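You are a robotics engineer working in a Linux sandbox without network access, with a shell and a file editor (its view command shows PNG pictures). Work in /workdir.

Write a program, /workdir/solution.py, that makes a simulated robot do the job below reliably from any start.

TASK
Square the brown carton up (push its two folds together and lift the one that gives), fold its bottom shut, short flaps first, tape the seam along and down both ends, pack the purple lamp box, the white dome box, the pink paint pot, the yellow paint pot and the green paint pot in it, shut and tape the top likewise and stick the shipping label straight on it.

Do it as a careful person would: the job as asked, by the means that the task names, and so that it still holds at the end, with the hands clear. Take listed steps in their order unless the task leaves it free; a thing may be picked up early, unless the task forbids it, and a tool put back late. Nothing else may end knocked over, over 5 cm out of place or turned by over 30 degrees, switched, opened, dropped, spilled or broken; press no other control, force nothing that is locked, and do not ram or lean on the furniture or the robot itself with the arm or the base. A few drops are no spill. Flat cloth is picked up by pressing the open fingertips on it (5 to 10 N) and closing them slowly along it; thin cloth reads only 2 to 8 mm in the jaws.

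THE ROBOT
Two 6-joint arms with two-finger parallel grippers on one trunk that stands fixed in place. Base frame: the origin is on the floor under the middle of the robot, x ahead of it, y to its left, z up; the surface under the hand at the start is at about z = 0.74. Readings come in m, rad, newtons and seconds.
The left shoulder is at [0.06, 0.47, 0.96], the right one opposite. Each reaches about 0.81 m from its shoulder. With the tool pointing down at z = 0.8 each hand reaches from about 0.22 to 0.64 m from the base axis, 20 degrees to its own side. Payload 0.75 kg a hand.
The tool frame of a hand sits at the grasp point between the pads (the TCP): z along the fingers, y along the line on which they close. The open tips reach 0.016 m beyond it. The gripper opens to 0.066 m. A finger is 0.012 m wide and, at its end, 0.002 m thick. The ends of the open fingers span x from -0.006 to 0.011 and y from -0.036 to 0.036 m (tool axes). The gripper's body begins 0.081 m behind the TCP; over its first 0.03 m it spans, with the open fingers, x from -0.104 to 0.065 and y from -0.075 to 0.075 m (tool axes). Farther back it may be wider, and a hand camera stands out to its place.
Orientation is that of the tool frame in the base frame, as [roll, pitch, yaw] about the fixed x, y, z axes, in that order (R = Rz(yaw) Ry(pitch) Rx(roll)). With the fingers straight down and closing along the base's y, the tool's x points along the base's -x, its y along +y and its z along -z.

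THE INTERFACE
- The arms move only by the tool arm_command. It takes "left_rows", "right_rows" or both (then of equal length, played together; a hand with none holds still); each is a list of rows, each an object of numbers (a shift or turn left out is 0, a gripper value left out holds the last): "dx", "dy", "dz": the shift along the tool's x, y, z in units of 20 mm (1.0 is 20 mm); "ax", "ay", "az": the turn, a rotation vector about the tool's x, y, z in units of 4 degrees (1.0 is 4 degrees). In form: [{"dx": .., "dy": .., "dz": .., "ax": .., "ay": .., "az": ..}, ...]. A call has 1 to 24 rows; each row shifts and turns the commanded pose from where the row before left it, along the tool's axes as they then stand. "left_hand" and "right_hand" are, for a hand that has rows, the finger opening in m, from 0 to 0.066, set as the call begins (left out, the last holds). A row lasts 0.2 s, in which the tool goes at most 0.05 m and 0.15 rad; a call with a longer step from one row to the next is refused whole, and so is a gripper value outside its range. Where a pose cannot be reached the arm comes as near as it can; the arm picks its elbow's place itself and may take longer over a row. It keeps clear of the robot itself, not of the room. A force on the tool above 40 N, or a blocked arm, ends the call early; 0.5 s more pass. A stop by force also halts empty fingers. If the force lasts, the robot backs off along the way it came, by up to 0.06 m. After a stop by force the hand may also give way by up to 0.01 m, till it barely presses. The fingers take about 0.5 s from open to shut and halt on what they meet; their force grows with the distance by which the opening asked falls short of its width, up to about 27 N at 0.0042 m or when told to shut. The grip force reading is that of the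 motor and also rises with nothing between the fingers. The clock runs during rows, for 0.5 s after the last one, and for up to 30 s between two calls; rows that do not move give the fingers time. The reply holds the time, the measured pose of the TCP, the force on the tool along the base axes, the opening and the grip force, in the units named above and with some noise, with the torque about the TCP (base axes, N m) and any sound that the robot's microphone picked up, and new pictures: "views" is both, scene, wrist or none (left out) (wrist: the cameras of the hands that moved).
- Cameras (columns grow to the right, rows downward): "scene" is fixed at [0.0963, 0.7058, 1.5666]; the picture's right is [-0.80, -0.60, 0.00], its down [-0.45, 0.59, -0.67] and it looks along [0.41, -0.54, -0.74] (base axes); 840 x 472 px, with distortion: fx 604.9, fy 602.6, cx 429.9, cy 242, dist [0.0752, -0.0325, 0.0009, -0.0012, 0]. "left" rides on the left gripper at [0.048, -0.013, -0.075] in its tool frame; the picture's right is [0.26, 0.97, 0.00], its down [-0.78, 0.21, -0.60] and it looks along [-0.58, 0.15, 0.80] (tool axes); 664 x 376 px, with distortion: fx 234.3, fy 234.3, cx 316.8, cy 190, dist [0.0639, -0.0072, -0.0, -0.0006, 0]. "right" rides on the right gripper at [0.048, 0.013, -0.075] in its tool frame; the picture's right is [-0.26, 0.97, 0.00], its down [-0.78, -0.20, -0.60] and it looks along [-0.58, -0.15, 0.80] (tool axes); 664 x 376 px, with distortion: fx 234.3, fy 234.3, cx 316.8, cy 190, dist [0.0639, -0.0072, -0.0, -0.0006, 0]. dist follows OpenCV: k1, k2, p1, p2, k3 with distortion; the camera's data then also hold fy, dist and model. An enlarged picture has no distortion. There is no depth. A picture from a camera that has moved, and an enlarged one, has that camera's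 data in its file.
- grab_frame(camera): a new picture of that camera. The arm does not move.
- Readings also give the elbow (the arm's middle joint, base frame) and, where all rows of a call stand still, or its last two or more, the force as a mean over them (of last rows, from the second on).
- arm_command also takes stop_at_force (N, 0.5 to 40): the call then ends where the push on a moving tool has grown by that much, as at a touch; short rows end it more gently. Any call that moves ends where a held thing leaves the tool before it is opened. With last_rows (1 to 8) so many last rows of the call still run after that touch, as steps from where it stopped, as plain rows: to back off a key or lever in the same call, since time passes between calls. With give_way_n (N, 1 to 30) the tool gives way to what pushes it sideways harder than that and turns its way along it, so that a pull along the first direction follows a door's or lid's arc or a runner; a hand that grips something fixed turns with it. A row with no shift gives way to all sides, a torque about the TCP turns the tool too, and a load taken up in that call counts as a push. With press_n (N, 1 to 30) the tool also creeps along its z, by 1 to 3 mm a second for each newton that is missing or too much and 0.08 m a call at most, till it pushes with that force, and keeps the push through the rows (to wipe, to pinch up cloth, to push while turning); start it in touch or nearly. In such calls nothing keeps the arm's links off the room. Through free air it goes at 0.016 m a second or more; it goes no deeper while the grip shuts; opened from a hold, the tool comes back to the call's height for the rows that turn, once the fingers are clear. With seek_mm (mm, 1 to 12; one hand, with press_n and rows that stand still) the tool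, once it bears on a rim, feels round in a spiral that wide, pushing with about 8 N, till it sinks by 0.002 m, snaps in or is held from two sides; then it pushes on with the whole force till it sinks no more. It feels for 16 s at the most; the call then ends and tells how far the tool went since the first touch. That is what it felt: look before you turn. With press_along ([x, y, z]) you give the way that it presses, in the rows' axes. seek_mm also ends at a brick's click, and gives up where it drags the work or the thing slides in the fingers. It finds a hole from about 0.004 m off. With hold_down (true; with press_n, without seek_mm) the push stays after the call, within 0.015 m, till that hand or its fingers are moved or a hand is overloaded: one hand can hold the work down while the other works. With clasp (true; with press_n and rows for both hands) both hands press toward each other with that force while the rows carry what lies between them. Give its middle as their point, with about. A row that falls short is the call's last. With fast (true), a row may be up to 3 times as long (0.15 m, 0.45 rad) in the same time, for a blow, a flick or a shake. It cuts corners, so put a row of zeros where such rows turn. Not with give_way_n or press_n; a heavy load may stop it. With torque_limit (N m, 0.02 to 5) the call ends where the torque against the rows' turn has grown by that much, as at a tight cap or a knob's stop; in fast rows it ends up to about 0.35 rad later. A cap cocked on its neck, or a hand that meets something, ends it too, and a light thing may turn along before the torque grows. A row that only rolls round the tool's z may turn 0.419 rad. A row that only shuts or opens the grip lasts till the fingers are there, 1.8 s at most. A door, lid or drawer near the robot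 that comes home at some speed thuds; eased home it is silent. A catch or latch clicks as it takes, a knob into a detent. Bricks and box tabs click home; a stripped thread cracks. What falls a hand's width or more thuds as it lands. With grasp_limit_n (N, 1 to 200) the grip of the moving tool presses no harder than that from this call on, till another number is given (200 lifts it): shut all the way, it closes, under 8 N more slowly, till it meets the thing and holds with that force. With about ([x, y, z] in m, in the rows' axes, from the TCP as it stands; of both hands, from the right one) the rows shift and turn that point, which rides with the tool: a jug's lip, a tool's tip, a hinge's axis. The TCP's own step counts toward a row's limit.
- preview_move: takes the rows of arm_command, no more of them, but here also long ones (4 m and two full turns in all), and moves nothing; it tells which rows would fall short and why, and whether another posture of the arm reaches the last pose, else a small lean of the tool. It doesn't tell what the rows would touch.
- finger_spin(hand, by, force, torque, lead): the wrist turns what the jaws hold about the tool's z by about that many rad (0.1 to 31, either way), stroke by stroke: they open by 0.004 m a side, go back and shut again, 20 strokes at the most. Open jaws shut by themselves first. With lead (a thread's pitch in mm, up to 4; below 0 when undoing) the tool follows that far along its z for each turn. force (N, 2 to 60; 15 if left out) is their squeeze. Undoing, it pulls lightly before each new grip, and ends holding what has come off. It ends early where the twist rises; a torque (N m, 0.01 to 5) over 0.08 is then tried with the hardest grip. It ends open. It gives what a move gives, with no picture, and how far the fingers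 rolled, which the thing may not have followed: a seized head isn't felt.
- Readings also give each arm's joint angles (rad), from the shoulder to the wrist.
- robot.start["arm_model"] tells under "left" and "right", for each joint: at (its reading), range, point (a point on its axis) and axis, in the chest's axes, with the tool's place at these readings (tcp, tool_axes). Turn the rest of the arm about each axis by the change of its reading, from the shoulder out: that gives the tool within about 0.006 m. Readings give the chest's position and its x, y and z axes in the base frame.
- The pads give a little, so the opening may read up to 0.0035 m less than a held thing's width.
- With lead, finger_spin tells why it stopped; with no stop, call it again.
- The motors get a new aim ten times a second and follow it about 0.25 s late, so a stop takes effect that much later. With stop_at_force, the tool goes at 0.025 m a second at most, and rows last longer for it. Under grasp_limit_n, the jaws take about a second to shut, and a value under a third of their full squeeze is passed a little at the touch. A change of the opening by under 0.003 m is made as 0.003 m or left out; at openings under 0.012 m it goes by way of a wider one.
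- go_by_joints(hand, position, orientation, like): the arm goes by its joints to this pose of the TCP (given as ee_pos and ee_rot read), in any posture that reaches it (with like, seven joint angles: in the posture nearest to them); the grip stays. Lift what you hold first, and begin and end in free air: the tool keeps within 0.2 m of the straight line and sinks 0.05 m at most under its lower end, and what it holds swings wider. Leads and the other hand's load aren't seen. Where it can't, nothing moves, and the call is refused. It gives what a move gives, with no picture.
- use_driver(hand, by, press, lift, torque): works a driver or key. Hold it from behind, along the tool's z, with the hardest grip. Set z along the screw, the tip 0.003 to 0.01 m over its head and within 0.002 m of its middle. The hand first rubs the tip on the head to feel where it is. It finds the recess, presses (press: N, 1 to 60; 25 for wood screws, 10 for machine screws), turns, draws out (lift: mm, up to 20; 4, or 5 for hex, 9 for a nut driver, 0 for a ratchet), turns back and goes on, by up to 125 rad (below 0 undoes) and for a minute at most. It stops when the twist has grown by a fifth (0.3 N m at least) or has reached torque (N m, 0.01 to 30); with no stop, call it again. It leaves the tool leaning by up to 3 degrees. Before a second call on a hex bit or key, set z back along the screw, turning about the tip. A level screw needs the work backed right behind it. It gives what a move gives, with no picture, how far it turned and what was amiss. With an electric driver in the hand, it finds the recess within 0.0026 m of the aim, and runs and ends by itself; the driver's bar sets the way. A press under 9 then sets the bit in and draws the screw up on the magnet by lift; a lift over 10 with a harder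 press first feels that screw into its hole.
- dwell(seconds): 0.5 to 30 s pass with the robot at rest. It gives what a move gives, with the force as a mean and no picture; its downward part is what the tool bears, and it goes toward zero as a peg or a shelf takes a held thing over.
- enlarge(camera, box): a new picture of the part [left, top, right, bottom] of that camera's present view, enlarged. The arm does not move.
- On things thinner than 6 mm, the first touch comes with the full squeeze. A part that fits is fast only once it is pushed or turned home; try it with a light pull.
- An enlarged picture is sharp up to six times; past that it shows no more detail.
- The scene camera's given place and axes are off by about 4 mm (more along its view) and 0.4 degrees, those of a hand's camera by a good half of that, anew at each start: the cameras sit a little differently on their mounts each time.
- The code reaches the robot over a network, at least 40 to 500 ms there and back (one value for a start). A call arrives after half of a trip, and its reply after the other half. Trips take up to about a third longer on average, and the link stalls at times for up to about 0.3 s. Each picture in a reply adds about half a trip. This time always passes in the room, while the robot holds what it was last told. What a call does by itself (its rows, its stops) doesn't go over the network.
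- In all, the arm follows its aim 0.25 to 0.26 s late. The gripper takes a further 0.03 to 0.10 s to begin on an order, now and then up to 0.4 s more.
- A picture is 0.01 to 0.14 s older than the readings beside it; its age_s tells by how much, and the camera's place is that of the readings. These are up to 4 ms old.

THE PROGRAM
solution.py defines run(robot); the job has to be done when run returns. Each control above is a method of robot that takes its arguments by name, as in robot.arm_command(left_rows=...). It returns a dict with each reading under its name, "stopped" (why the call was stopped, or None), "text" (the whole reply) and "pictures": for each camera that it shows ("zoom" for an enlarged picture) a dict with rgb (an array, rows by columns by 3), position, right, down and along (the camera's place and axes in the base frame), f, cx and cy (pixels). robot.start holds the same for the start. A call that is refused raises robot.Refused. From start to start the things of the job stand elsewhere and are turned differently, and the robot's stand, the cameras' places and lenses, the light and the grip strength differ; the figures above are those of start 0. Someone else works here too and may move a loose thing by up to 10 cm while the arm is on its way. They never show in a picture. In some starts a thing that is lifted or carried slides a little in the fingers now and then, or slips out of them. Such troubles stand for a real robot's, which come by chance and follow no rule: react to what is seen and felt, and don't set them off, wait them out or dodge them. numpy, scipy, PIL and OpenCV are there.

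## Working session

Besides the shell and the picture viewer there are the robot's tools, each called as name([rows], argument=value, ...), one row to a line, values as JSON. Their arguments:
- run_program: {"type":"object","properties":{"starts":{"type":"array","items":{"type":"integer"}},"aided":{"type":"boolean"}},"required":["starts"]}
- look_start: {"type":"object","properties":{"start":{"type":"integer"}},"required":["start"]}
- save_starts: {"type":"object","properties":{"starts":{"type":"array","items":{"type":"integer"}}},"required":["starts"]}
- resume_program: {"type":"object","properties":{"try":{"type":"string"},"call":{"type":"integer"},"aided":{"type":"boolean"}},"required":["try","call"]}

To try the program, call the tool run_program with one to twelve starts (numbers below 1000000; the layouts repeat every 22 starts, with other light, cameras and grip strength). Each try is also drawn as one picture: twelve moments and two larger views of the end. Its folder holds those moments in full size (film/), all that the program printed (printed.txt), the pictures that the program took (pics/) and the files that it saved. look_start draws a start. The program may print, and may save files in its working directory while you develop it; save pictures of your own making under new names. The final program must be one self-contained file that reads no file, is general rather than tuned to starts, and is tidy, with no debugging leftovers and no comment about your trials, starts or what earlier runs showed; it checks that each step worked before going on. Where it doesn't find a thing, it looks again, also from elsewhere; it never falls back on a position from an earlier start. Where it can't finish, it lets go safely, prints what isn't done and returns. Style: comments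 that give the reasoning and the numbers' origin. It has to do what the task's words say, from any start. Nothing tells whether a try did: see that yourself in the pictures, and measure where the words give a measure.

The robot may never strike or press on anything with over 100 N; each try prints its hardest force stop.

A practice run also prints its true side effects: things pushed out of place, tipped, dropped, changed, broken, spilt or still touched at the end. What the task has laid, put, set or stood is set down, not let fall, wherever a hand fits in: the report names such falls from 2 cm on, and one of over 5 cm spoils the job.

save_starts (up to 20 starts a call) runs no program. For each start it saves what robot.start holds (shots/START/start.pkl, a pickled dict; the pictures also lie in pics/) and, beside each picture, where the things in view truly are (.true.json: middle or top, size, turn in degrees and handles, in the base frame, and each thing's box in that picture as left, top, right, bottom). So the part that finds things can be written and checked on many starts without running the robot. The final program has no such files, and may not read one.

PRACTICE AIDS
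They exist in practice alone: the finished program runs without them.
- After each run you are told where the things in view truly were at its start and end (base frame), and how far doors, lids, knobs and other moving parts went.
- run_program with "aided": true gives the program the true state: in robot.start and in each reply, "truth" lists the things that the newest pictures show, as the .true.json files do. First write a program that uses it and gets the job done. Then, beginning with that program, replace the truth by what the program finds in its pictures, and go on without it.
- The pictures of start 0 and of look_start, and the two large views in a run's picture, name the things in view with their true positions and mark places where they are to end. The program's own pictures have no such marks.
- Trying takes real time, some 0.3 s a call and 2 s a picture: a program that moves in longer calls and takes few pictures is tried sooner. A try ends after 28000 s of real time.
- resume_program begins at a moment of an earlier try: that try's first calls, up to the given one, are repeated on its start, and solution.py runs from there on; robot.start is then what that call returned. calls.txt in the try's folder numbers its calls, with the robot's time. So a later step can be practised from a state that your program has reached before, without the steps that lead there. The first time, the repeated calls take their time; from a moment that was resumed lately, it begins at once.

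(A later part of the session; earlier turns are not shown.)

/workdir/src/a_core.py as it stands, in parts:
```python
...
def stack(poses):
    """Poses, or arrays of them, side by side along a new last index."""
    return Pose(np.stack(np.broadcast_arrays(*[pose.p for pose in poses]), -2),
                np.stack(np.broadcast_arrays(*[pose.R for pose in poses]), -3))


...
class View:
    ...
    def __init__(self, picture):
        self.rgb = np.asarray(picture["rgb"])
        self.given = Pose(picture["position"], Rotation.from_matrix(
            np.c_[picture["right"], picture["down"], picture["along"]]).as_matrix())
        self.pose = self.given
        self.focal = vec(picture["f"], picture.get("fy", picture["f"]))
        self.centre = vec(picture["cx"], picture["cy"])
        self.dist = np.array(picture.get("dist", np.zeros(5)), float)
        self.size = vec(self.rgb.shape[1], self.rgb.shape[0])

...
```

View /workdir/v/m1.png

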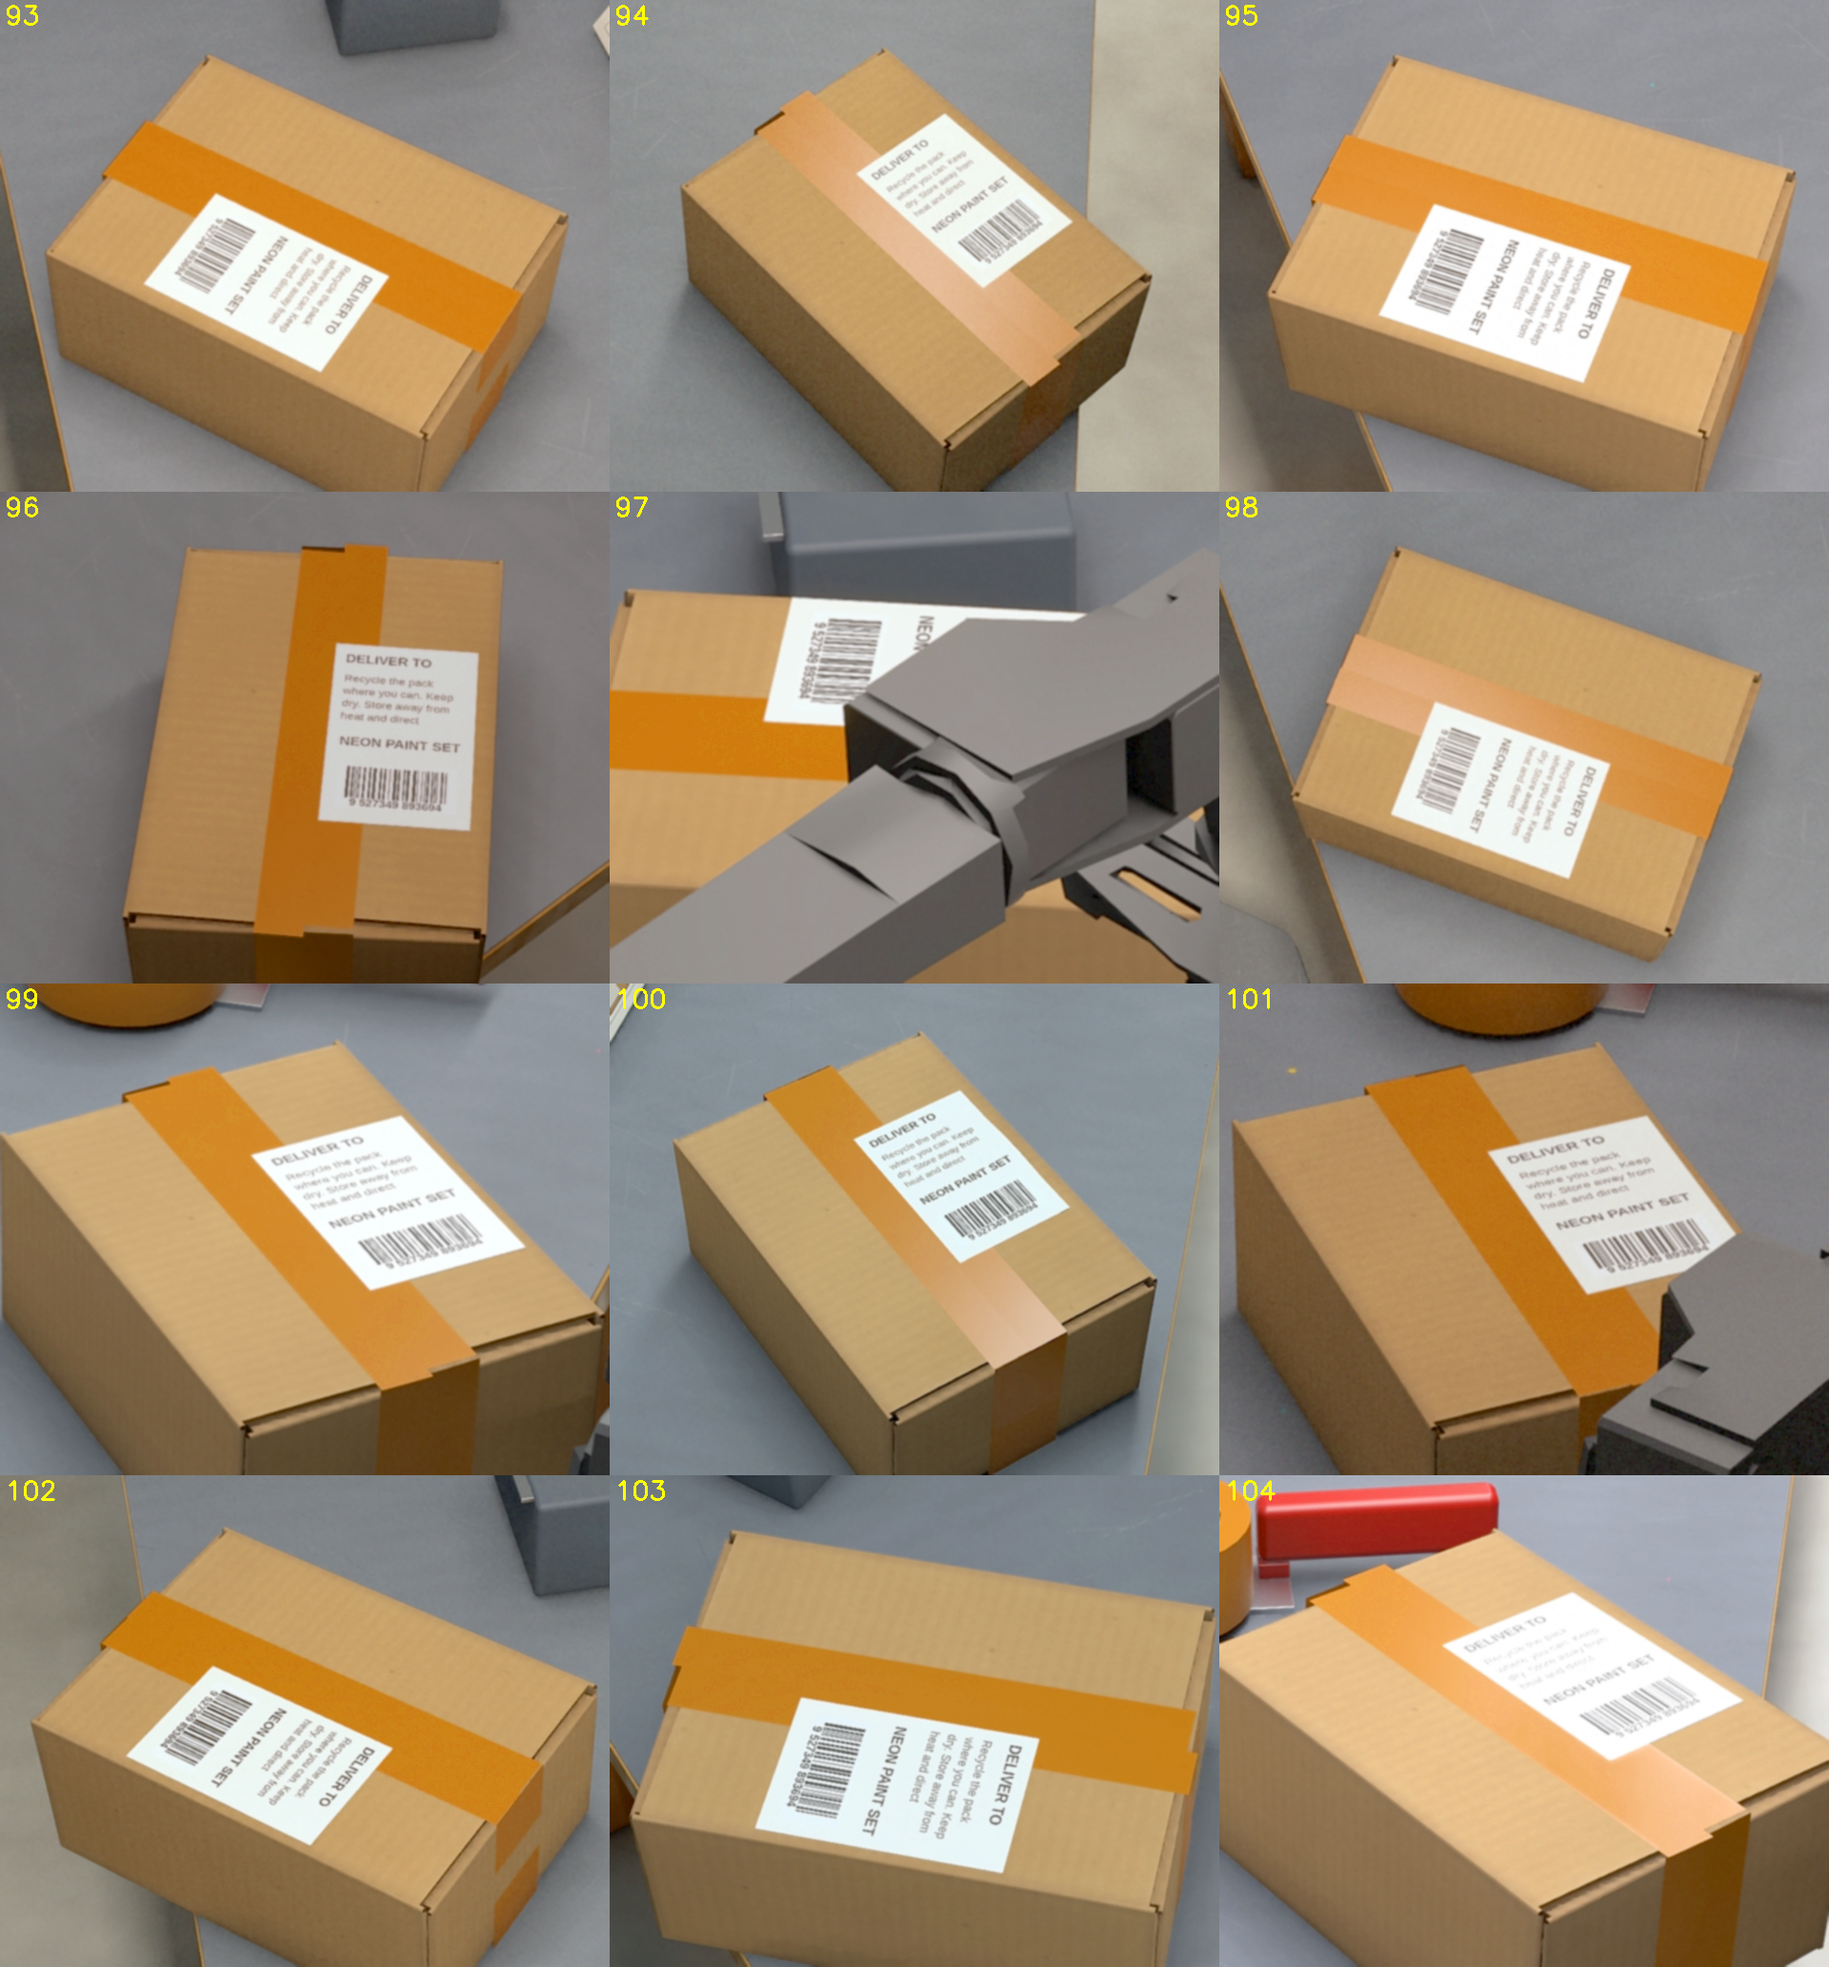

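```bash
cd /workdir; cat src/m_label.py; python - <<'E'
import cv2, glob, numpy as np
ims=[]
for s in (97,101):
    f=sorted(glob.glob(f'/workdir/runs/104_start{s}/film/*.png'))[-1]
    im=cv2.imread(f); print(im.shape)
    ims.append(cv2.resize(im,None,fx=2,fy=2,interpolation=cv2.INTER_CUBIC))
cv2.imwrite('/workdir/v/m1.png',np.vstack(ims))
E
```

```text
# ---------------------------------------------------------------- the label

class Labelling(Taping):

    def plan_label(self):
        """The left hand's grip on the label's free end, and its tracks to take the label and to lay it."""
        label, deck, found = self.things["label"], self.carton.deck, []
        on_feeder = self.gaps("left", self.obstacles("left", ["label"], other_arm=False), 0.03, tips=2)
        on_carton = self.gaps("left", self.obstacles("left", ["label"], other_arm=False), 0.002, tips=3)
        for tilt, skew, roll in zip(*grid([25, 32, 40], [-30, -15, 0, 15, 30], [0, 180])):
            R = turn(Z, skew) @ turn(X, -tilt) @ axes_zy(Y, Z) @ turn(Z, roll)
            grip = tip_at(vec(0, -0.057 + 0.017, 0), R)
            take = (label * grip)[None]
            ready = take.shifted(-0.04 * label.R[:, 1])
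            x, y = grid([0.0, 0.02], [-0.043, 0.043])
            lay = deck * Pose(np.c_[x, y, 0 * x + 0.009], turn(Z, 90)) * grip
            try:
                _, pick, one = best_track(self.left, stack([ready.shifted(Z * 0.05), ready, take, take.shifted(Z * 0.06)]),
                                          lambda q, k: crowding(on_feeder(q), 0.001, 0.01))
                i, put, two = best_track(self.left, stack([lay.shifted(Z * 0.1), lay]), lambda q, k: crowding(on_carton(q), 0.0, 0.004),
                                         50 * x, near=pick[0])
                found.append((one + two + (skew / 20) ** 2 + (tilt - 25) / 10, grip, pick, put, lay[i]))
                log("  label", tilt, skew, roll, round(one, 2), round(two, 2), x[i], y[i])
            except Trouble:
                pass
        if not found:
            raise NoRoom("the label cannot be reached")
        return min(found, key=lambda f: f[0])[1:]

    def label(self):
        if "label" not in self.things:
            self.things["label"] = self.search("label", self.things["feeder"])
        grip, pick, put, lay = self.plan_label()
        deck, goal = self.carton.deck, lay * grip.inv()
        self.go("left", pick[0], 0.03)
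        known = self.things["label"]
        shift = self.see_thing("label", "left")
        # The camera sees it at a grazing angle from here, so most of a shift along it is an error of height.
        inward = known.R[:, 1]
        shift = shift.shifted(-0.7 * inward * (inward @ (shift(known.p) - known.p)))
        ready, take = (shift * forward("left", q) for q in pick[1:3])
        self.move(left=ready, speed=0.05)
        self.settle("left")
        for back in (0, 0.005, 0.01):
            self.move(left=take.shifted(-back * inward), speed=0.05)
            self.settle("left")
            # On the label alone the fingers shut to 3 mm or less; with the feeder's lip as well, to about 6 mm.
            if self.grip("left", 0.0) < 0.0045:
                break
            self.grip("left", 0.03)
        else:
            raise Trouble("the fingers catch on the label's feeder")
        self.held("left", "label", "gripped")
        del self.things["label"]
        self.move(left=self.left.aim.shifted(0.02 * Z - 0.01 * inward), speed=0.03)
        self.move(left=take.shifted(0.09 * Z - 0.03 * inward), speed=0.05)
        self.held("left", "label", "lifted")
        self.left.load = [block((-38, 38), (-40, 57), (-60, 0), grip.inv())]
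        self.go("left", put[0])
        self.left.load = []
        self.held("left", "label", "over")
        # The label is too thin to be felt, but it can be seen to have left its feeder.
        feeder = self.things["feeder"]
        seen = find_thing("label", [self.look("scene", Slab(feeder, (0.08, 0.09, 0.02)).corners())], feeder)
        if seen and seen.gap(feeder)[0] < 0.03:
            self.things["label"] = seen
            raise Trouble("the label is still on its feeder")
        self.save("over")
        # It hangs down by about 45 degrees: its far end touches first, and the rest is swung down about that end.
        arc = [lay.shifted(deck.R @ vec(0.097 * (np.cos(a) - 1), 0, 0.097 * np.sin(a) - 0.009 * a)) for a in np.radians([55, 46, 35, 25, 15, 7, 0])]
        self.move(left=arc[0], speed=0.06)
        self.settle("left")
        self.move(left=arc[1:], speed=0.04)
        self.held("left", "label", "laid")
        x, y, _ = deck.inv()(goal.p)
        self.press_on("right", deck, [(x - 0.035, y, 0)], 0.0, 8, self.sweep("left", self.left.q, 0.02), 0.03, self.carton)
        self.grip("left", 0.012)
        self.move(left=lay.shifted(deck.R @ vec(0.04, 0, 0.004)), speed=0.03)
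        self.move(left=lay.shifted(deck.R @ vec(0.06, 0, 0.055)), speed=0.06)
        self.park("left")
        for along in (0, 0.038):
            self.let_go("right")
            self.press_on("right", deck, [(x + along, y, 0)], 0.0, 8, [], 0.025, self.carton)
        self.let_go("right")
        self.park("right")
        self.held("left", "label", "stuck")
        expected = deck * Pose((x, y, 0.001), turn(Z, 90))
        seen = find_thing("label", [self.look("scene", Slab(deck, (0.14, 0.11, 0.01)).corners())], expected)
        log("label", seen and (np.round(deck.inv()(seen.p) * 1000), seen.gap(expected)))
        if not seen or seen.gap(expected)[0] > 0.04:
            raise Trouble("the label is not on the carton")
        self.packed["label"] = deck.inv() * seen
        if seen.gap(expected)[1] > 5:
            print(f"Not done well: the label is {seen.gap(expected)[1]:.0f} degrees askew.")
(400, 640, 3)
(400, 640, 3)
```

View /workdir/runs/104_start97/film.png

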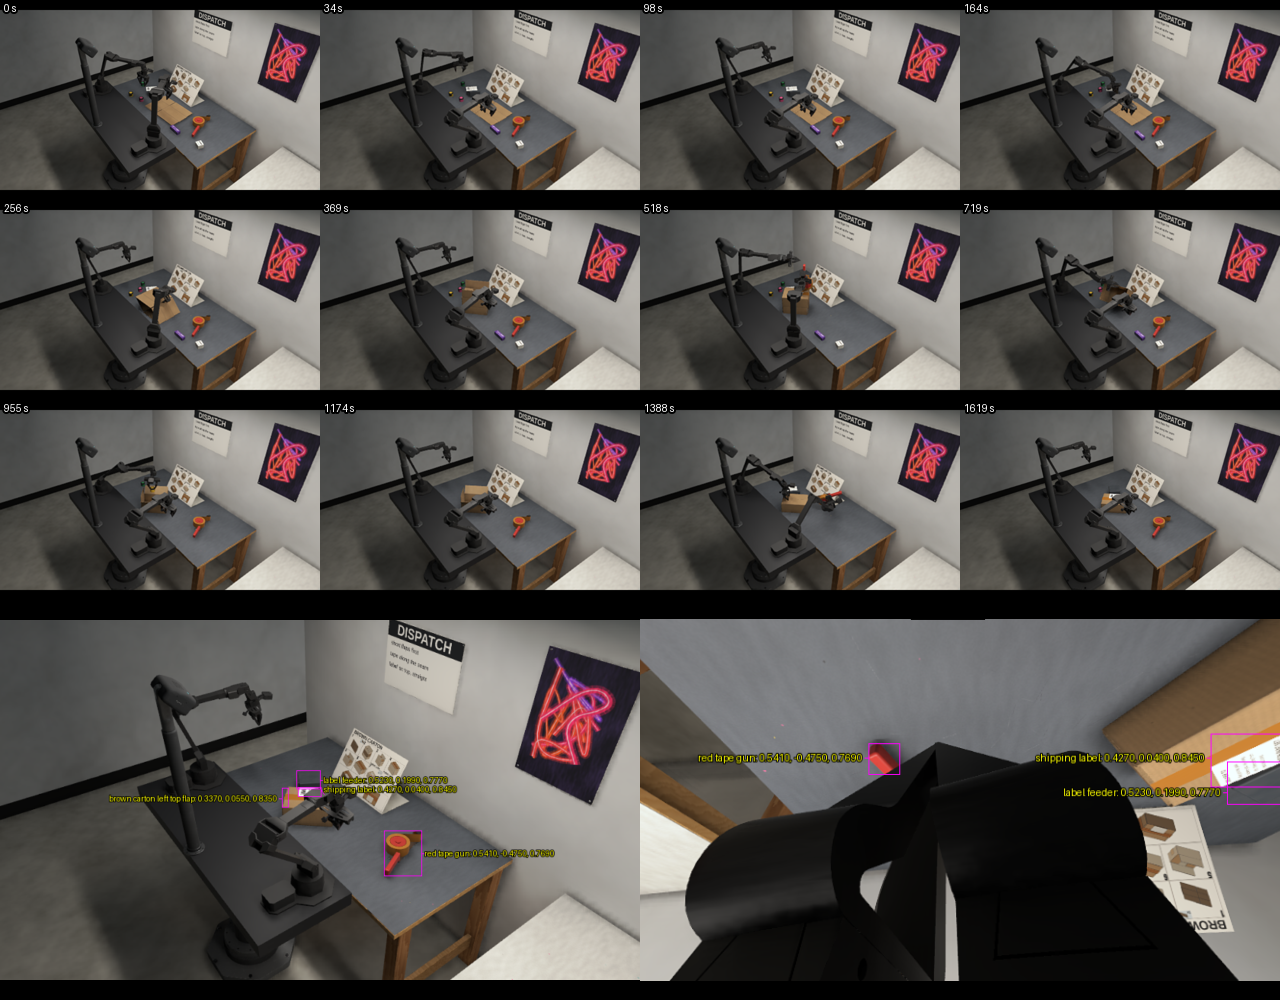

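```bash
cd /workdir; grep -n "^LONG\|^WIDE\|^HIGH\|^BOARD\|LONG, WIDE" src/*.py | head; grep -n '"label"' src/c_carton.py src/f_see.py | head; ls runs/104_start97/pics | tail -3; cat $(ls runs/104_start97/pics/*zoom.json | tail -1)
cat > dev/v_ortho.py <<'E'
import sys, glob, json, cv2, numpy as np
ims=[]
for name in sys.argv[1:]:
    f=sorted(glob.glob(f'/workdir/runs/{name}/pics/*_zoom.png'))[-1]
    im=cv2.imread(f); c=json.load(open(f[:-4]+'.json'))
    g=lambda *k: next(np.array(c[x]) for x in k if x in c)
    p,r,d,a=g('position'),g('right'),g('down'),g('along','looks_along'); F=g('f','fx'); cx,cy=g('cx'),g('cy')
    def proj(P):
        v=P-p; return np.stack([F*(v@r)/(v@a)+cx, F*(v@d)/(v@a)+cy],-1).astype(np.float32)
    def back(uv):
        v=a+np.outer((uv[:,0]-cx)/F,r)+np.outer((uv[:,1]-cy)/F,d); return p+v*((0.845-p[2])/v[:,2])[:,None]
    hsv=cv2.cvtColor(im,cv2.COLOR_BGR2HSV)
    mn=im.min(2); m=(mn>0.8*np.percentile(mn,99.5)).astype(np.uint8)
    m=cv2.morphologyEx(m,cv2.MORPH_OPEN,np.ones((3,3)))
    cs=cv2.findContours(m,cv2.RETR_EXTERNAL,cv2.CHAIN_APPROX_NONE)[0]
    h,w=m.shape
    cs=[k for k in cs if cv2.contourArea(k)>1500]
    k=min(cs,key=lambda k:np.linalg.norm(k[:,0].mean(0)-(w/2,h/2)))
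    P=back(k[:,0].astype(float))[:,:2]*1000
    (x,y),(sa,sb),ang=cv2.minAreaRect(P.astype(np.float32))
    if sa<sb: ang+=90; sa,sb=sb,sa
    t=np.radians(ang); ex=np.array([np.cos(t),np.sin(t),0]); ex*=np.sign(ex[0]); ey=np.cross([0,0,1],ex)
    u,v=np.meshgrid(np.arange(-320,320)/2000,np.arange(-280,280)/2000)
    uv=proj(np.array([x/1000,y/1000,0.845])+u[...,None]*ex-v[...,None]*ey)
    o=cv2.remap(im,uv[...,0],uv[...,1],cv2.INTER_CUBIC)
    o=np.clip(255*(o/255)**0.65,0,255).astype(np.uint8)
    for q in range(0,560,20): cv2.line(o,(315,q),(325,q),(255,0,0),1)
    cv2.putText(o,f'{name} {sa:.0f}x{sb:.0f}',(5,25),0,0.8,(0,255,255),2); ims.append(o)
while len(ims)%3: ims.append(ims[0]*0)
cv2.imwrite('/workdir/v/m1.png',np.vstack([np.hstack(ims[i:i+3]) for i in range(0,len(ims),3)]))
E
python dev/v_ortho.py $(for s in 93 94 95 96 97 98 99 100 101 102 103 104; do echo 104_start$s; done)
```

```text
src/c_carton.py:8:LONG, WIDE, BOARD = 0.24, 0.17, 0.004
src/c_carton.py:15:LONG_WALLS, SHORT_WALLS = WALLS[::2], WALLS[1::2]
src/f_see.py:7:         "green": (46, 46, 40), "label": (76, 114, 0)}
src/f_see.py:10:HEIGHTS = {"gun": 0.029, "label": 0.075, **{name: SIZES[name][2] / 2000 for name in ITEMS}}
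src/f_see.py:11:SYMMETRY = {"lamp": 180, "dome": 90, "pink": 5, "yellow": 5, "green": 5, "label": 180, "gun": 360}
src/f_see.py:88:    if name == "label":
658_zoom.png
683_zoom.json
683_zoom.png
{"position": [-0.6882, -1.6013, 2.2472], "right": [0.8039, -0.5948, 0.0], "down": [-0.3563, -0.4815, -0.8008], "along": [0.4763, 0.6437, -0.599], "f": 6562.0, "cx": 674.6, "cy": 334.9, "age_s": 0.104}
```

View /workdir/v/m1.png

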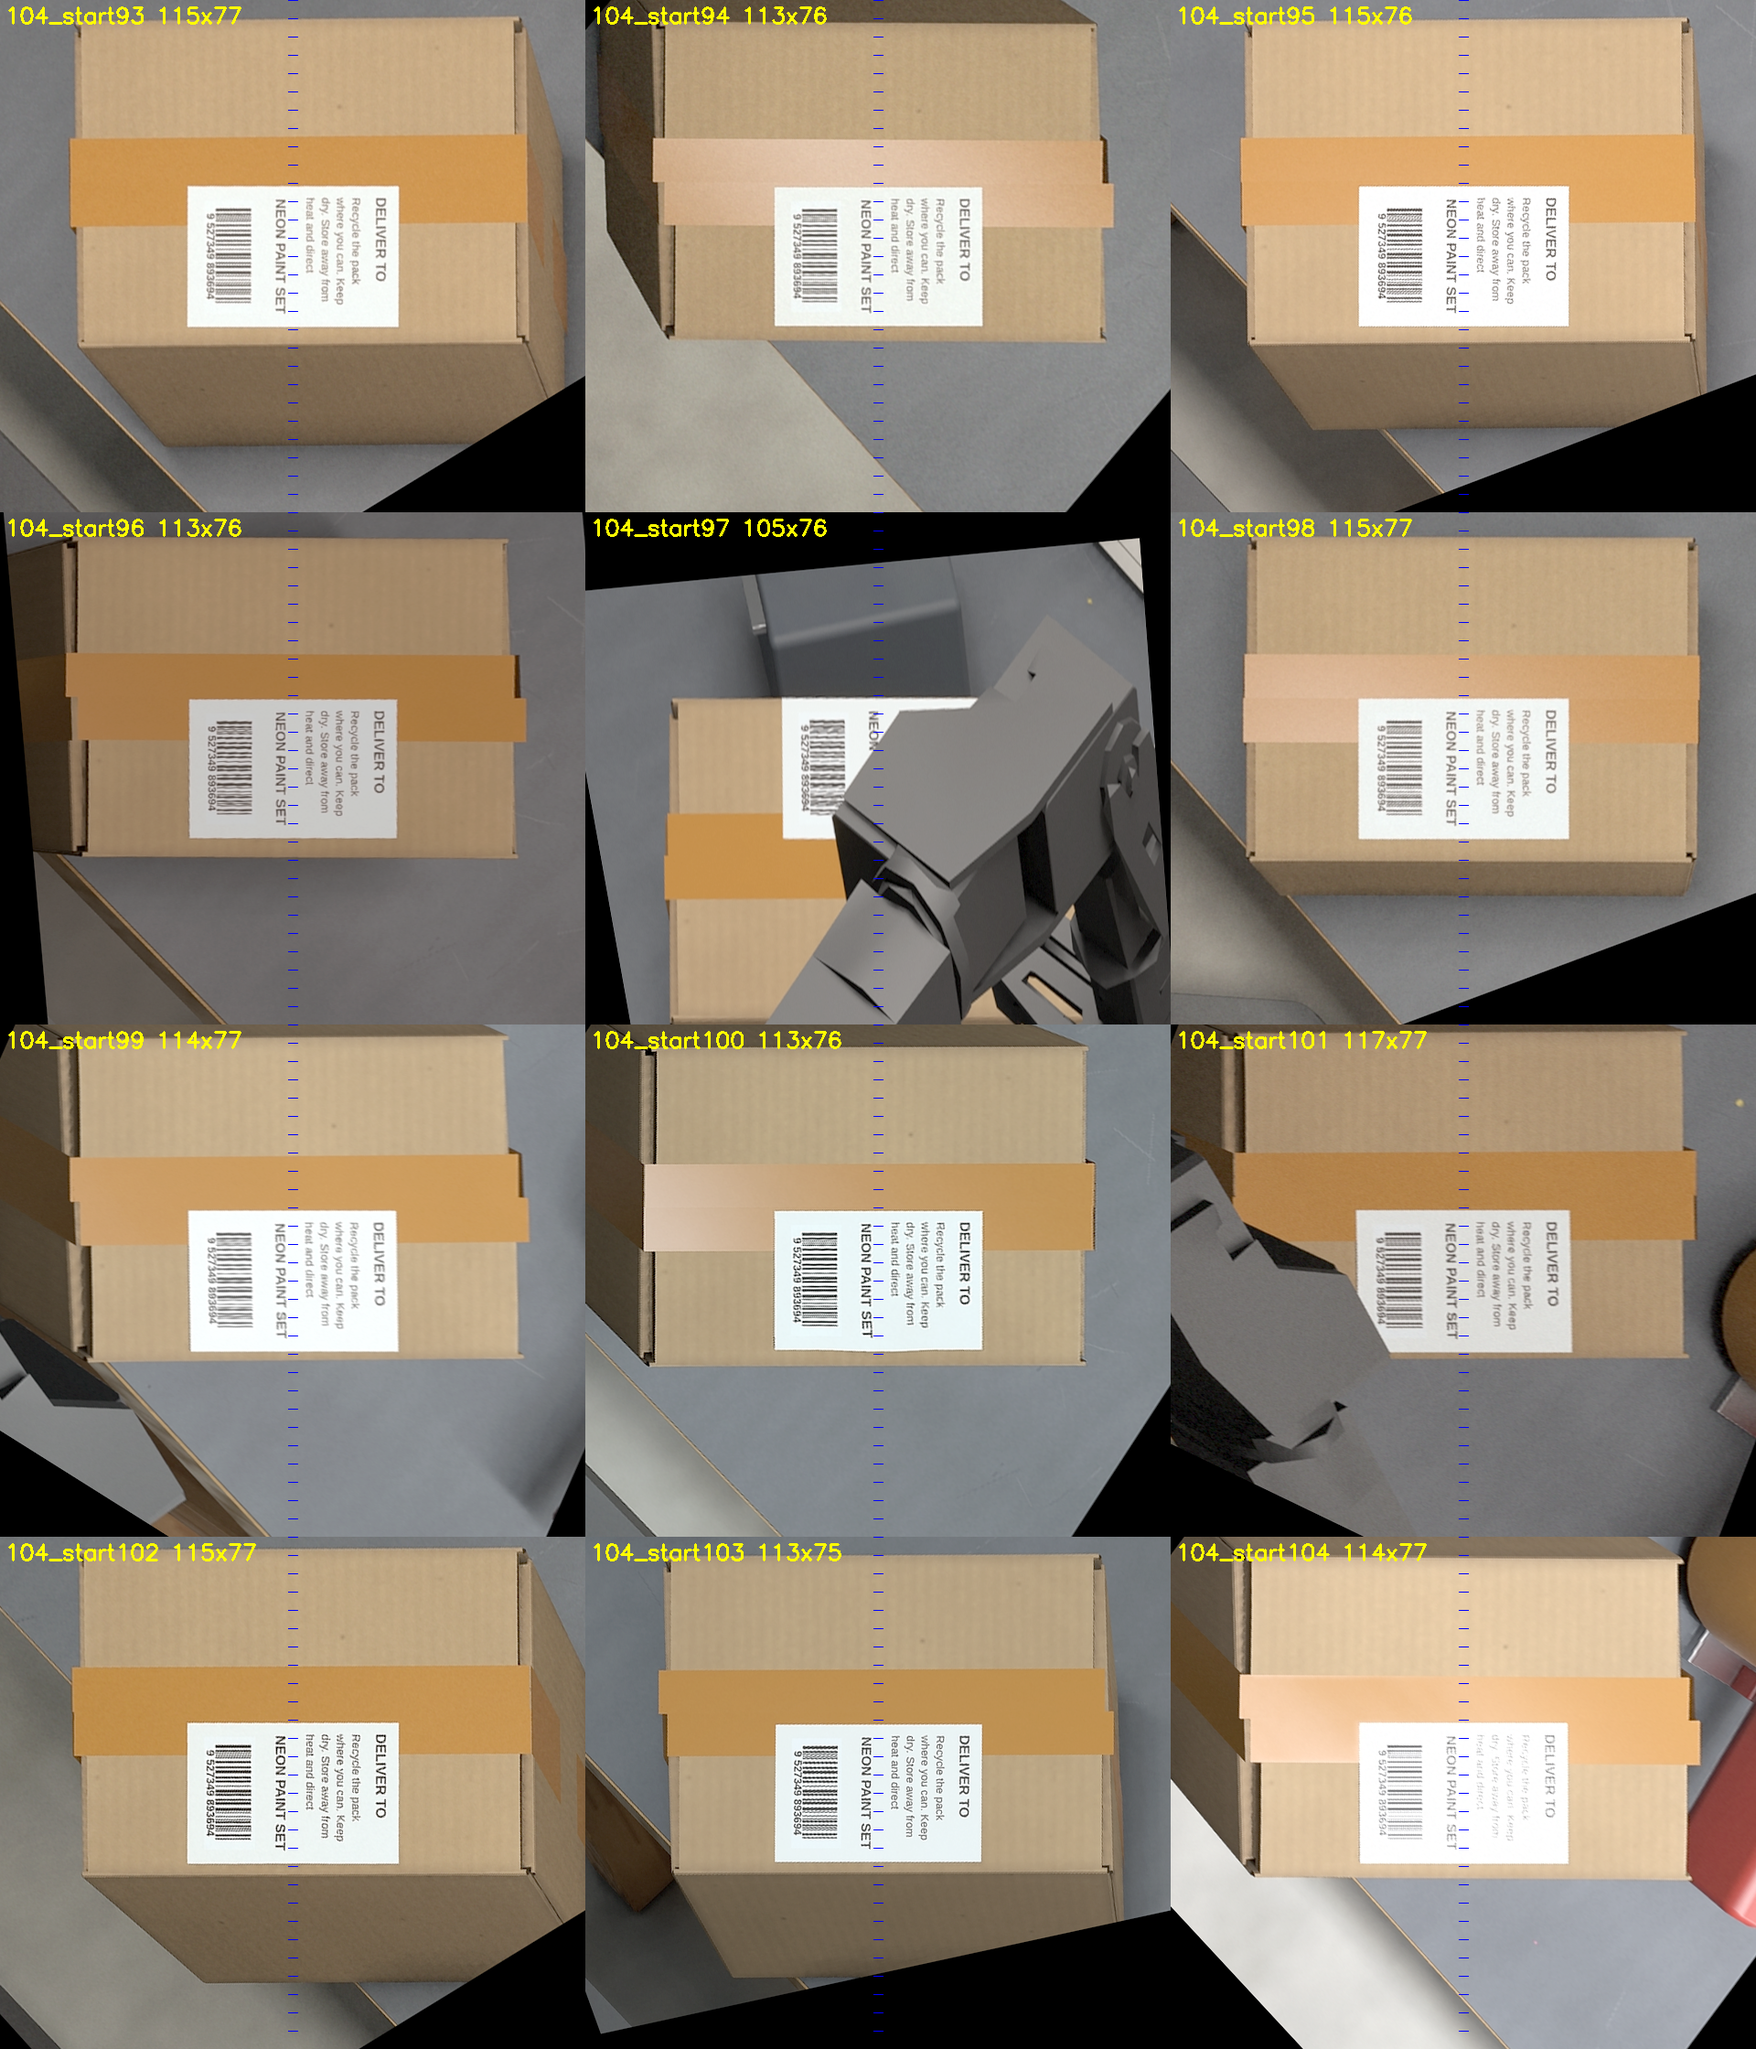

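```bash
cd /workdir; wc solution.py; python dev/lint.py; grep -n -i -E "\b(log|save|note|truth|debug|pickle|open\(|start [0-9]+|run [0-9]+|trial|earlier|TODO|aided)\b" solution.py | head -20; sed -n 1,420p solution.py
```

```text
  2695  18964 148199 solution.py
unused globals {'run'}
attrs never read set()
methods never used set()
self attrs undefined set()
longest line 148
752:        """Note where several views see one point at the height `top`: they must come to agree on it."""
1049:        return np.log(np.maximum(rgb.min(2), 0.2)) / 0.4
1060:    for level in [0.7] if name in COLOURS else np.log([0.8, 0.62, 0.48]) / 0.4:
"""Make up a carton, pack it, tape it and label it, with two soft arms and three cameras.

The arms' readings are off by degrees, so the arms and the cameras are first calibrated on the flat
carton. Every step then begins with a fresh look at the table, plans its motions on a model of boxes,
and checks by sight, touch or sound that it worked. A step that did not is let go of and begun again.
"""
from contextlib import suppress

import cv2
import numpy as np
from scipy.ndimage import gaussian_filter, map_coordinates
from scipy.optimize import least_squares
from scipy.spatial.distance import cdist
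from scipy.spatial.transform import Rotation

X, Y, Z = np.eye(3)
TABLE = 0.74                      # height of the table top, from the job's description
HANDS = ("left", "right")
OTHER = {"left": "right", "right": "left"}


class Trouble(Exception):
    """A step did not work."""


class NoRoom(Trouble):
    """No way was found that keeps clear of everything."""


class NoWay(Trouble):
    """The robot refused what was planned for it."""


# ---------------------------------------------------------------- geometry

def vec(*v):
    return np.array(v, float)


def unit(v):
    v = np.asarray(v, float)
    return v / np.linalg.norm(v)


def turn(axis, degrees):
    x, y, z = unit(axis)
    K, a = np.array([[0, -z, y], [z, 0, -x], [-y, x, 0]]), np.radians(degrees)[..., None, None]
    return np.eye(3) + np.sin(a) * K + (1 - np.cos(a)) * K @ K


def apply(R, v):
    return (R @ np.asarray(v, float)[..., None])[..., 0]


def grid(*ranges):
    """All combinations of the values, one flat array to each range."""
    return [values.ravel() for values in np.meshgrid(*ranges, indexing="ij")]


def rotvec(R):
    return Rotation.from_matrix(R).as_rotvec()


def from_rotvec(v):
    return Rotation.from_rotvec(v).as_matrix()


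def rot_about(i, j, a):
    """The turn of axis i toward axis j by a (rad), for one angle or an array of them."""
    R = np.zeros(np.shape(a) + (3, 3))
    R[..., 3 - i - j, 3 - i - j] = 1
    R[..., i, i] = R[..., j, j] = np.cos(a)
    R[..., j, i] = np.sin(a)
    R[..., i, j] = -R[..., j, i]
    return R


def rot_z(a):
    return rot_about(0, 1, a)


def rot_y(a):
    return rot_about(2, 0, a)


def axes_zy(z, y):
    """Tool axes with the fingers along z, closing as nearly along y as that allows."""
    z = unit(z)
    y = unit(np.asarray(y, float) - z * np.dot(y, z))
    return np.c_[np.cross(y, z), y, z]


def axes_zx(z, x):
    z = unit(z)
    x = unit(np.asarray(x, float) - z * np.dot(x, z))
    return np.c_[x, np.cross(z, x), z]


class Pose:
    """A rigid frame, or an array of them. pose * other chains frames; pose(points) maps points out of it."""

    def __init__(self, p=(0, 0, 0), R=None):
        self.p = np.array(p, float)
        self.R = np.eye(3) if R is None else np.array(R, float)
        if self.p.shape != self.R.shape[:-1]:
            shape = np.broadcast_shapes(self.p.shape, self.R.shape[:-1])
            self.p, self.R = np.broadcast_to(self.p, shape), np.broadcast_to(self.R, shape + (3,))

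    def __mul__(self, other):
        return Pose(self(other.p), self.R @ other.R)

    def __call__(self, points):
        return apply(self.R, points) + self.p

    def __getitem__(self, index):
        return Pose(self.p[index], self.R[index])

    def inv(self):
        back = np.swapaxes(self.R, -1, -2)
        return Pose(-apply(back, self.p), back)

    def shifted(self, d):
        return Pose(self.p + np.asarray(d, float), self.R)

    def turned(self, axis, degrees, about=None):
        Q = turn(axis, degrees)
        c = self.p if about is None else np.asarray(about, float)
        return Pose(c + apply(Q, self.p - c), Q @ self.R)

    def toward(self, other, t):
        return Pose(self.p + (other.p - self.p) * t,
                    self.R @ from_rotvec(rotvec(self.R.T @ other.R) * t))

    def gap(self, other):
        """Distance (m) and angle (degrees) to another pose."""
        return (np.linalg.norm(other.p - self.p),
                np.degrees(np.linalg.norm(rotvec(self.R.T @ other.R))))


def stack(poses):
    """Poses, or arrays of them, side by side along a new last index."""
    return Pose(np.stack(np.broadcast_arrays(*[pose.p for pose in poses]), -2),
                np.stack(np.broadcast_arrays(*[pose.R for pose in poses]), -3))


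# -------------------------------------------------------------- kinematics
# Link lengths and joint ranges are those of robot.start["arm_model"] with all joints at zero.
# The third of its seven joints is fixed, so six are kept here.

READ_SHOULDER = {"left": vec(0.06, 0.47, 0.96), "right": vec(0.06, -0.47, 0.96)}
SHOULDER = dict(READ_SHOULDER)            # where the shoulders truly are, once the arms are calibrated
SENSE = {"left": -1, "right": 1}          # the left arm's waist and rolls count the other way
UPPER_ARM, FOREARM, WRIST_TO_TCP = vec(0.0595, 0, 0.3), 0.3, 0.1998
JOINT_MIN = vec(-3.054, -1.815, 0.035, -3.054, -1.833, -3.054)
JOINT_MAX = vec(3.054, 1.222, 3.107, 3.054, 2.199, 3.054)


def links(hand, q):
    """Origins and axes of upper arm, forearm, wrist and tool, for one set of angles or many."""
    s, q = SENSE[hand], np.asarray(q, float)
    upper = rot_z(s * q[..., 0]) @ rot_y(q[..., 1])
    elbow = SHOULDER[hand] + upper @ UPPER_ARM
    fore = upper @ rot_y(q[..., 2])
    wrist = elbow + fore[..., 2] * FOREARM
    rolled = fore @ rot_z(s * q[..., 3])
    R = rolled @ rot_y(q[..., 4]) @ rot_z(s * q[..., 5])
    origins = np.stack([SHOULDER[hand] + 0 * elbow, elbow, wrist, wrist + R[..., 2] * WRIST_TO_TCP], -2)
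    return origins, np.stack([upper, fore, rolled, R], -3)


def chain(hand, q):
    """The tool's pose, the joints' axes and a point on each."""
    s, (origins, (upper, fore, rolled, R)) = SENSE[hand], links(hand, q)
    axes = np.array([s * Z, upper[:, 1], upper[:, 1], s * fore[:, 2], rolled[:, 1], s * R[:, 2]])
    return Pose(origins[3], R), axes, origins[[0, 0, 1, 2, 2, 2]]


def forward(hand, q):
    origins, axes = links(hand, q)
    return Pose(origins[..., 3, :], axes[..., 3, :, :])


def as_read(hand, q):
    """The tool's pose as the robot reckons it from these readings."""
    return forward(hand, q).shifted(READ_SHOULDER[hand] - SHOULDER[hand])


def inverse(hand, p, R):
    """The two elbow-up joint sets (wrist bent one way or the other) for poses; NaN if too far."""
    s = SENSE[hand]
    w = p - R[..., 2] * WRIST_TO_TCP - SHOULDER[hand]
    upper, kink = np.linalg.norm(UPPER_ARM), np.arctan2(UPPER_ARM[0], UPPER_ARM[2])
    c = ((w * w).sum(-1) - upper ** 2 - FOREARM ** 2) / (2 * upper * FOREARM)
    bend, waist = np.arccos(np.where(np.abs(c) <= 1, c, np.nan)), np.arctan2(w[..., 1], w[..., 0])
    lean = (np.arctan2(np.hypot(w[..., 0], w[..., 1]), w[..., 2])
            - np.arctan2(FOREARM * np.sin(bend), upper + FOREARM * np.cos(bend)))
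    M = np.swapaxes(rot_z(waist) @ rot_y(lean + bend), -1, -2) @ R
    return np.array([np.stack([s * waist, lean - kink, bend + kink, s * np.arctan2(k * M[..., 1, 2], k * M[..., 0, 2]),
                               k * np.arccos(np.clip(M[..., 2, 2], -1, 1)),
                               s * np.arctan2(k * M[..., 2, 1], -k * M[..., 2, 0])], -1) for k in (1, -1)])


def postures(hand, pose):
    return [q for q in inverse(hand, pose.p, pose.R) if np.isfinite(q).all()]


def nearest_posture(hand, pose, q):
    found = postures(hand, pose)
    return min(found, key=lambda other: np.abs(other - q).sum()) if found else None


def force_torque(hand, q, force, point):
    """The torque on each joint of a force that acts at a point given in the tool's frame."""
    pose, axes, points = chain(hand, q)
    return (axes * np.cross(pose(point) - points, force)).sum(1)


def gravity_torque(hand, q):
    """Weight's torque on each joint, with rough link masses for an arm of this size."""
    pose, axes, points = chain(hand, q)
    shoulder, elbow, wrist = points[1], points[2], points[3]
    masses = ((1, 0.79, shoulder + (elbow - shoulder) * 0.68), (2, 0.73, elbow + (wrist - elbow) * 0.62),
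              (4, 0.67, wrist + pose.R[:, 2] * 0.082))
    torque = np.zeros(6)
    for last, mass, at in masses:
        arm = np.cross(at - points[:last + 1], -9.81 * mass * Z)
        torque[:last + 1] += (axes[:last + 1] * arm).sum(1)
    return torque


# ----------------------------------------------------------------- cameras

class View:
    """A picture with the place and lens of its camera."""

    def __init__(self, picture):
        self.rgb = np.asarray(picture["rgb"])
        self.given = Pose(picture["position"], Rotation.from_matrix(
            np.c_[picture["right"], picture["down"], picture["along"]]).as_matrix())
        self.pose = self.given
        self.focal = vec(picture["f"], picture.get("fy", picture["f"]))
        self.centre = vec(picture["cx"], picture["cy"])
        self.dist = np.array(picture.get("dist", np.zeros(5)), float)
        self.size = vec(self.rgb.shape[1], self.rgb.shape[0])

    def project(self, points, pose=None):
        """Pixels of points; those behind the camera or far outside its field land off the picture."""
        pose = pose or self.pose
        v = (np.atleast_2d(points) - pose.p) @ pose.R
        depth = np.maximum(v[:, 2], 1e-6)
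        x, y = np.clip(v[:, 0] / depth, -2, 2), np.clip(v[:, 1] / depth, -2, 2)
        k1, k2, p1, p2, k3 = self.dist
        r2 = np.minimum(x * x + y * y, 4.0)
        g = 1 + r2 * (k1 + r2 * (k2 + r2 * k3))
        uv = np.c_[x * g + 2 * p1 * x * y + p2 * (r2 + 2 * x * x),
                   y * g + p1 * (r2 + 2 * y * y) + 2 * p2 * x * y] * self.focal + self.centre
        uv[v[:, 2] < 0.005] = -1000
        return uv

    def rays(self, pixels):
        K = np.array([[self.focal[0], 0, self.centre[0]], [0, self.focal[1], self.centre[1]], [0, 0, 1]])
        flat = cv2.undistortPoints(np.asarray(pixels, float).reshape(-1, 1, 2), K, self.dist).reshape(-1, 2)
        d = np.c_[flat, np.ones(len(flat))] @ self.pose.R.T
        return d / np.linalg.norm(d, axis=1, keepdims=True)

    def at_height(self, pixels, z):
        d = self.rays(pixels)
        return self.pose.p + d * ((z - self.pose.p[2]) / d[:, 2])[:, None]

    def inside(self, uv, border=0):
        return ((uv >= border) & (uv <= self.size - 1 - border)).all(-1)

    def sample(self, image, uv):
        return map_coordinates(image, [uv[..., 1], uv[..., 0]], order=1, cval=np.nan)

    def plan(self, image, z, x_range, y_range, cell):
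        """The image laid out on the level plane z: rows run along x, columns along y."""
        xs, ys = np.arange(*x_range, cell), np.arange(*y_range, cell)
        uv = self.project(np.stack(grid(xs, ys, [z]), -1)).reshape(len(xs), len(ys), 2).astype(np.float32)
        return cv2.remap(image, uv[..., 0], uv[..., 1], cv2.INTER_LINEAR), self.inside(uv)


# ------------------------------------------------------------------ motion

# A moving joint trails its aim by its friction, and sags under its load; both were measured from
# the readings of slow moves (degrees, and degrees per N m of weight's torque).
FRICTION = np.radians(vec(0.20, 0.65, 0.35, 0.20, 0.27, 0.20))
FRICTION_BY_LOAD = np.radians(vec(0, 0.075, 0.03, 0, 0, 0))
SAG = np.radians(vec(0, 0.21, 0.07, 0.3, 0.3, 0))
GIVE = np.radians(vec(0.3, 0.21, 0.09, 0.3, 0.3, 4.5))       # how far a joint yields to 1 N m from outside
OPEN = 0.066
TIP = vec(0.0045, 0, 0.016)       # midway between the fingertips, in the tool's frame
DOWN = axes_zy(-Z, Y)


class Arm:
    """One arm. Poses and joint angles here are the true ones: the readings plus `offset`."""

    def __init__(self, hand):
        self.hand = hand
        self.offset = np.zeros(6)     # true joint angles less their readings
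        self.mount = Pose()           # the hand camera's true place, in its given frame
        self.q = None                 # joint angles last aimed at
        self.drive = np.zeros(6)      # which way each joint was last driven, from -1 to 1
        self.trim = np.zeros(6)       # further lead, learnt from the readings while settling
        self.sent = None              # the pose that the robot holds as its command
        self.width = OPEN
        self.unload()

    def unload(self):
        self.carried = None           # the name of what it carries
        self.load = []                # the boxes of that, in the tool's frame
        self.weight = (0.0, TIP)      # its weight (N), and where that acts

    @property
    def aim(self):
        return forward(self.hand, self.q)

    def slack(self, q):
        """How far (rad) the joints are from their stops; a straight elbow counts as a stop."""
        read = q - self.offset
        return min(np.min(read - JOINT_MIN), np.min(JOINT_MAX - read), read[2] - 0.25)

    def bend(self, q):
        return q[4] - self.offset[4]

    def solve(self, pose, near=None):
        q = nearest_posture(self.hand, pose, self.q if near is None else near)
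        if q is None or self.slack(q) < 0.02:
            raise Trouble(f"the {self.hand} hand cannot reach {np.round(pose.p, 3)}")
        return q

    def pressing(self, q, force, point=TIP):
        """The angles to aim at so that, held at q by what it touches, the tool exerts this force."""
        return q + GIVE * force_torque(self.hand, q, force, point)

    def command(self, q):
        """The pose to command so that the arm comes to the joint angles q."""
        # A joint's lead swings over within a tenth of a degree of travel the other way.
        self.drive = np.clip(self.drive + (q - self.q) / np.radians(0.1), -1, 1)
        self.q = q
        own, carried = gravity_torque(self.hand, q), force_torque(self.hand, q, -Z * self.weight[0], self.weight[1])
        lead = self.drive * (FRICTION + FRICTION_BY_LOAD * np.abs(own + carried)) - SAG * own - GIVE * carried + self.trim
        read = np.clip(q - self.offset + lead, JOINT_MIN + 0.005, JOINT_MAX - 0.005)
        read[2] = max(read[2], 0.21)
        return as_read(self.hand, read)

    def row(self, q):
        """The row of arm_command that leads on to q (its units are 20 mm and 4 degrees)."""
        target = self.command(q)
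        # A swing of the lead can overrun a row's limit (50 mm, 8.6 degrees); the next row makes it up.
        excess = max(np.array(self.sent.gap(target)) / (0.049, 8.4))
        if excess > 1:
            target = self.sent.toward(target, 1 / excess)
        step, self.sent = self.sent.inv() * target, target
        values = np.r_[step.p / 0.02, np.degrees(rotvec(step.R)) / 4]
        return dict(zip(("dx", "dy", "dz", "ax", "ay", "az"), map(float, values)))


class Rig:
    """Both arms and the cameras, with the errors of their readings taken out."""

    def __init__(self, robot):
        self.robot = robot
        self.arms = {hand: Arm(hand) for hand in HANDS}
        self.left, self.right = self.arms["left"], self.arms["right"]
        self.scene = View(robot.start["pictures"]["scene"])
        self.scene_fix = Pose()       # the scene camera's true place, in its given frame
        self.reply = robot.start
        self.heard = ""               # the sounds since this was last emptied
        for arm in self.arms.values():
            arm.q = self.joints(arm.hand)
            arm.width = self.reply[arm.hand + "_width"]

    def call(self, name, **arguments):
        try:
            reply = getattr(self.robot, name)(**arguments)
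        except self.robot.Refused as refusal:
            raise NoWay(f"the robot refused a call ({refusal})") from None
        if "left_ee_pos" in reply:
            self.reply = reply
        self.heard += "".join(line for line in reply.get("text", "").splitlines() if line.startswith("heard"))
        return reply

    def read_joints(self, hand):
        return np.array(self.reply[hand + "_joint angles"], float)[[0, 1, 3, 4, 5, 6]]

    def joints(self, hand):
        return self.read_joints(hand) + self.arms[hand].offset

    def at(self, hand):
        """Where the tool truly is."""
        return forward(hand, self.joints(hand))

    def opening(self, hand):
        return self.reply[hand + "_width"]

    def jump(self, hand, q):
        """Go by joints. This also makes the robot's command known exactly, which rows never do."""
        arm = self.arms[hand]
        before, target = arm.q, arm.command(q)
        try:
            reply = self.call("go_by_joints", hand=hand, position=target.p.tolist(), like=np.insert(q - arm.offset, 2, 0.0).tolist(),
                              orientation=Rotation.from_matrix(target.R).as_euler("xyz").tolist())
        except NoWay:
            arm.q = before
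            raise
        arm.sent = target
        return reply

    def play(self, tracks, widths=None, **arguments):
        """Run lists of joint angles, one entry to a row of 0.2 s, for one hand or both."""
        for hand, track in tracks.items():
            arm = self.arms[hand]
            arguments[hand + "_rows"] = [arm.row(q) for q in track]
            if widths and widths.get(hand) is not None:
                arm.width = arguments[hand + "_hand"] = float(widths[hand])
        reply = self.call("arm_command", **arguments)
        if reply["stopped"] or "out of reach" in reply["text"]:
            self.after_stop(reply)
```

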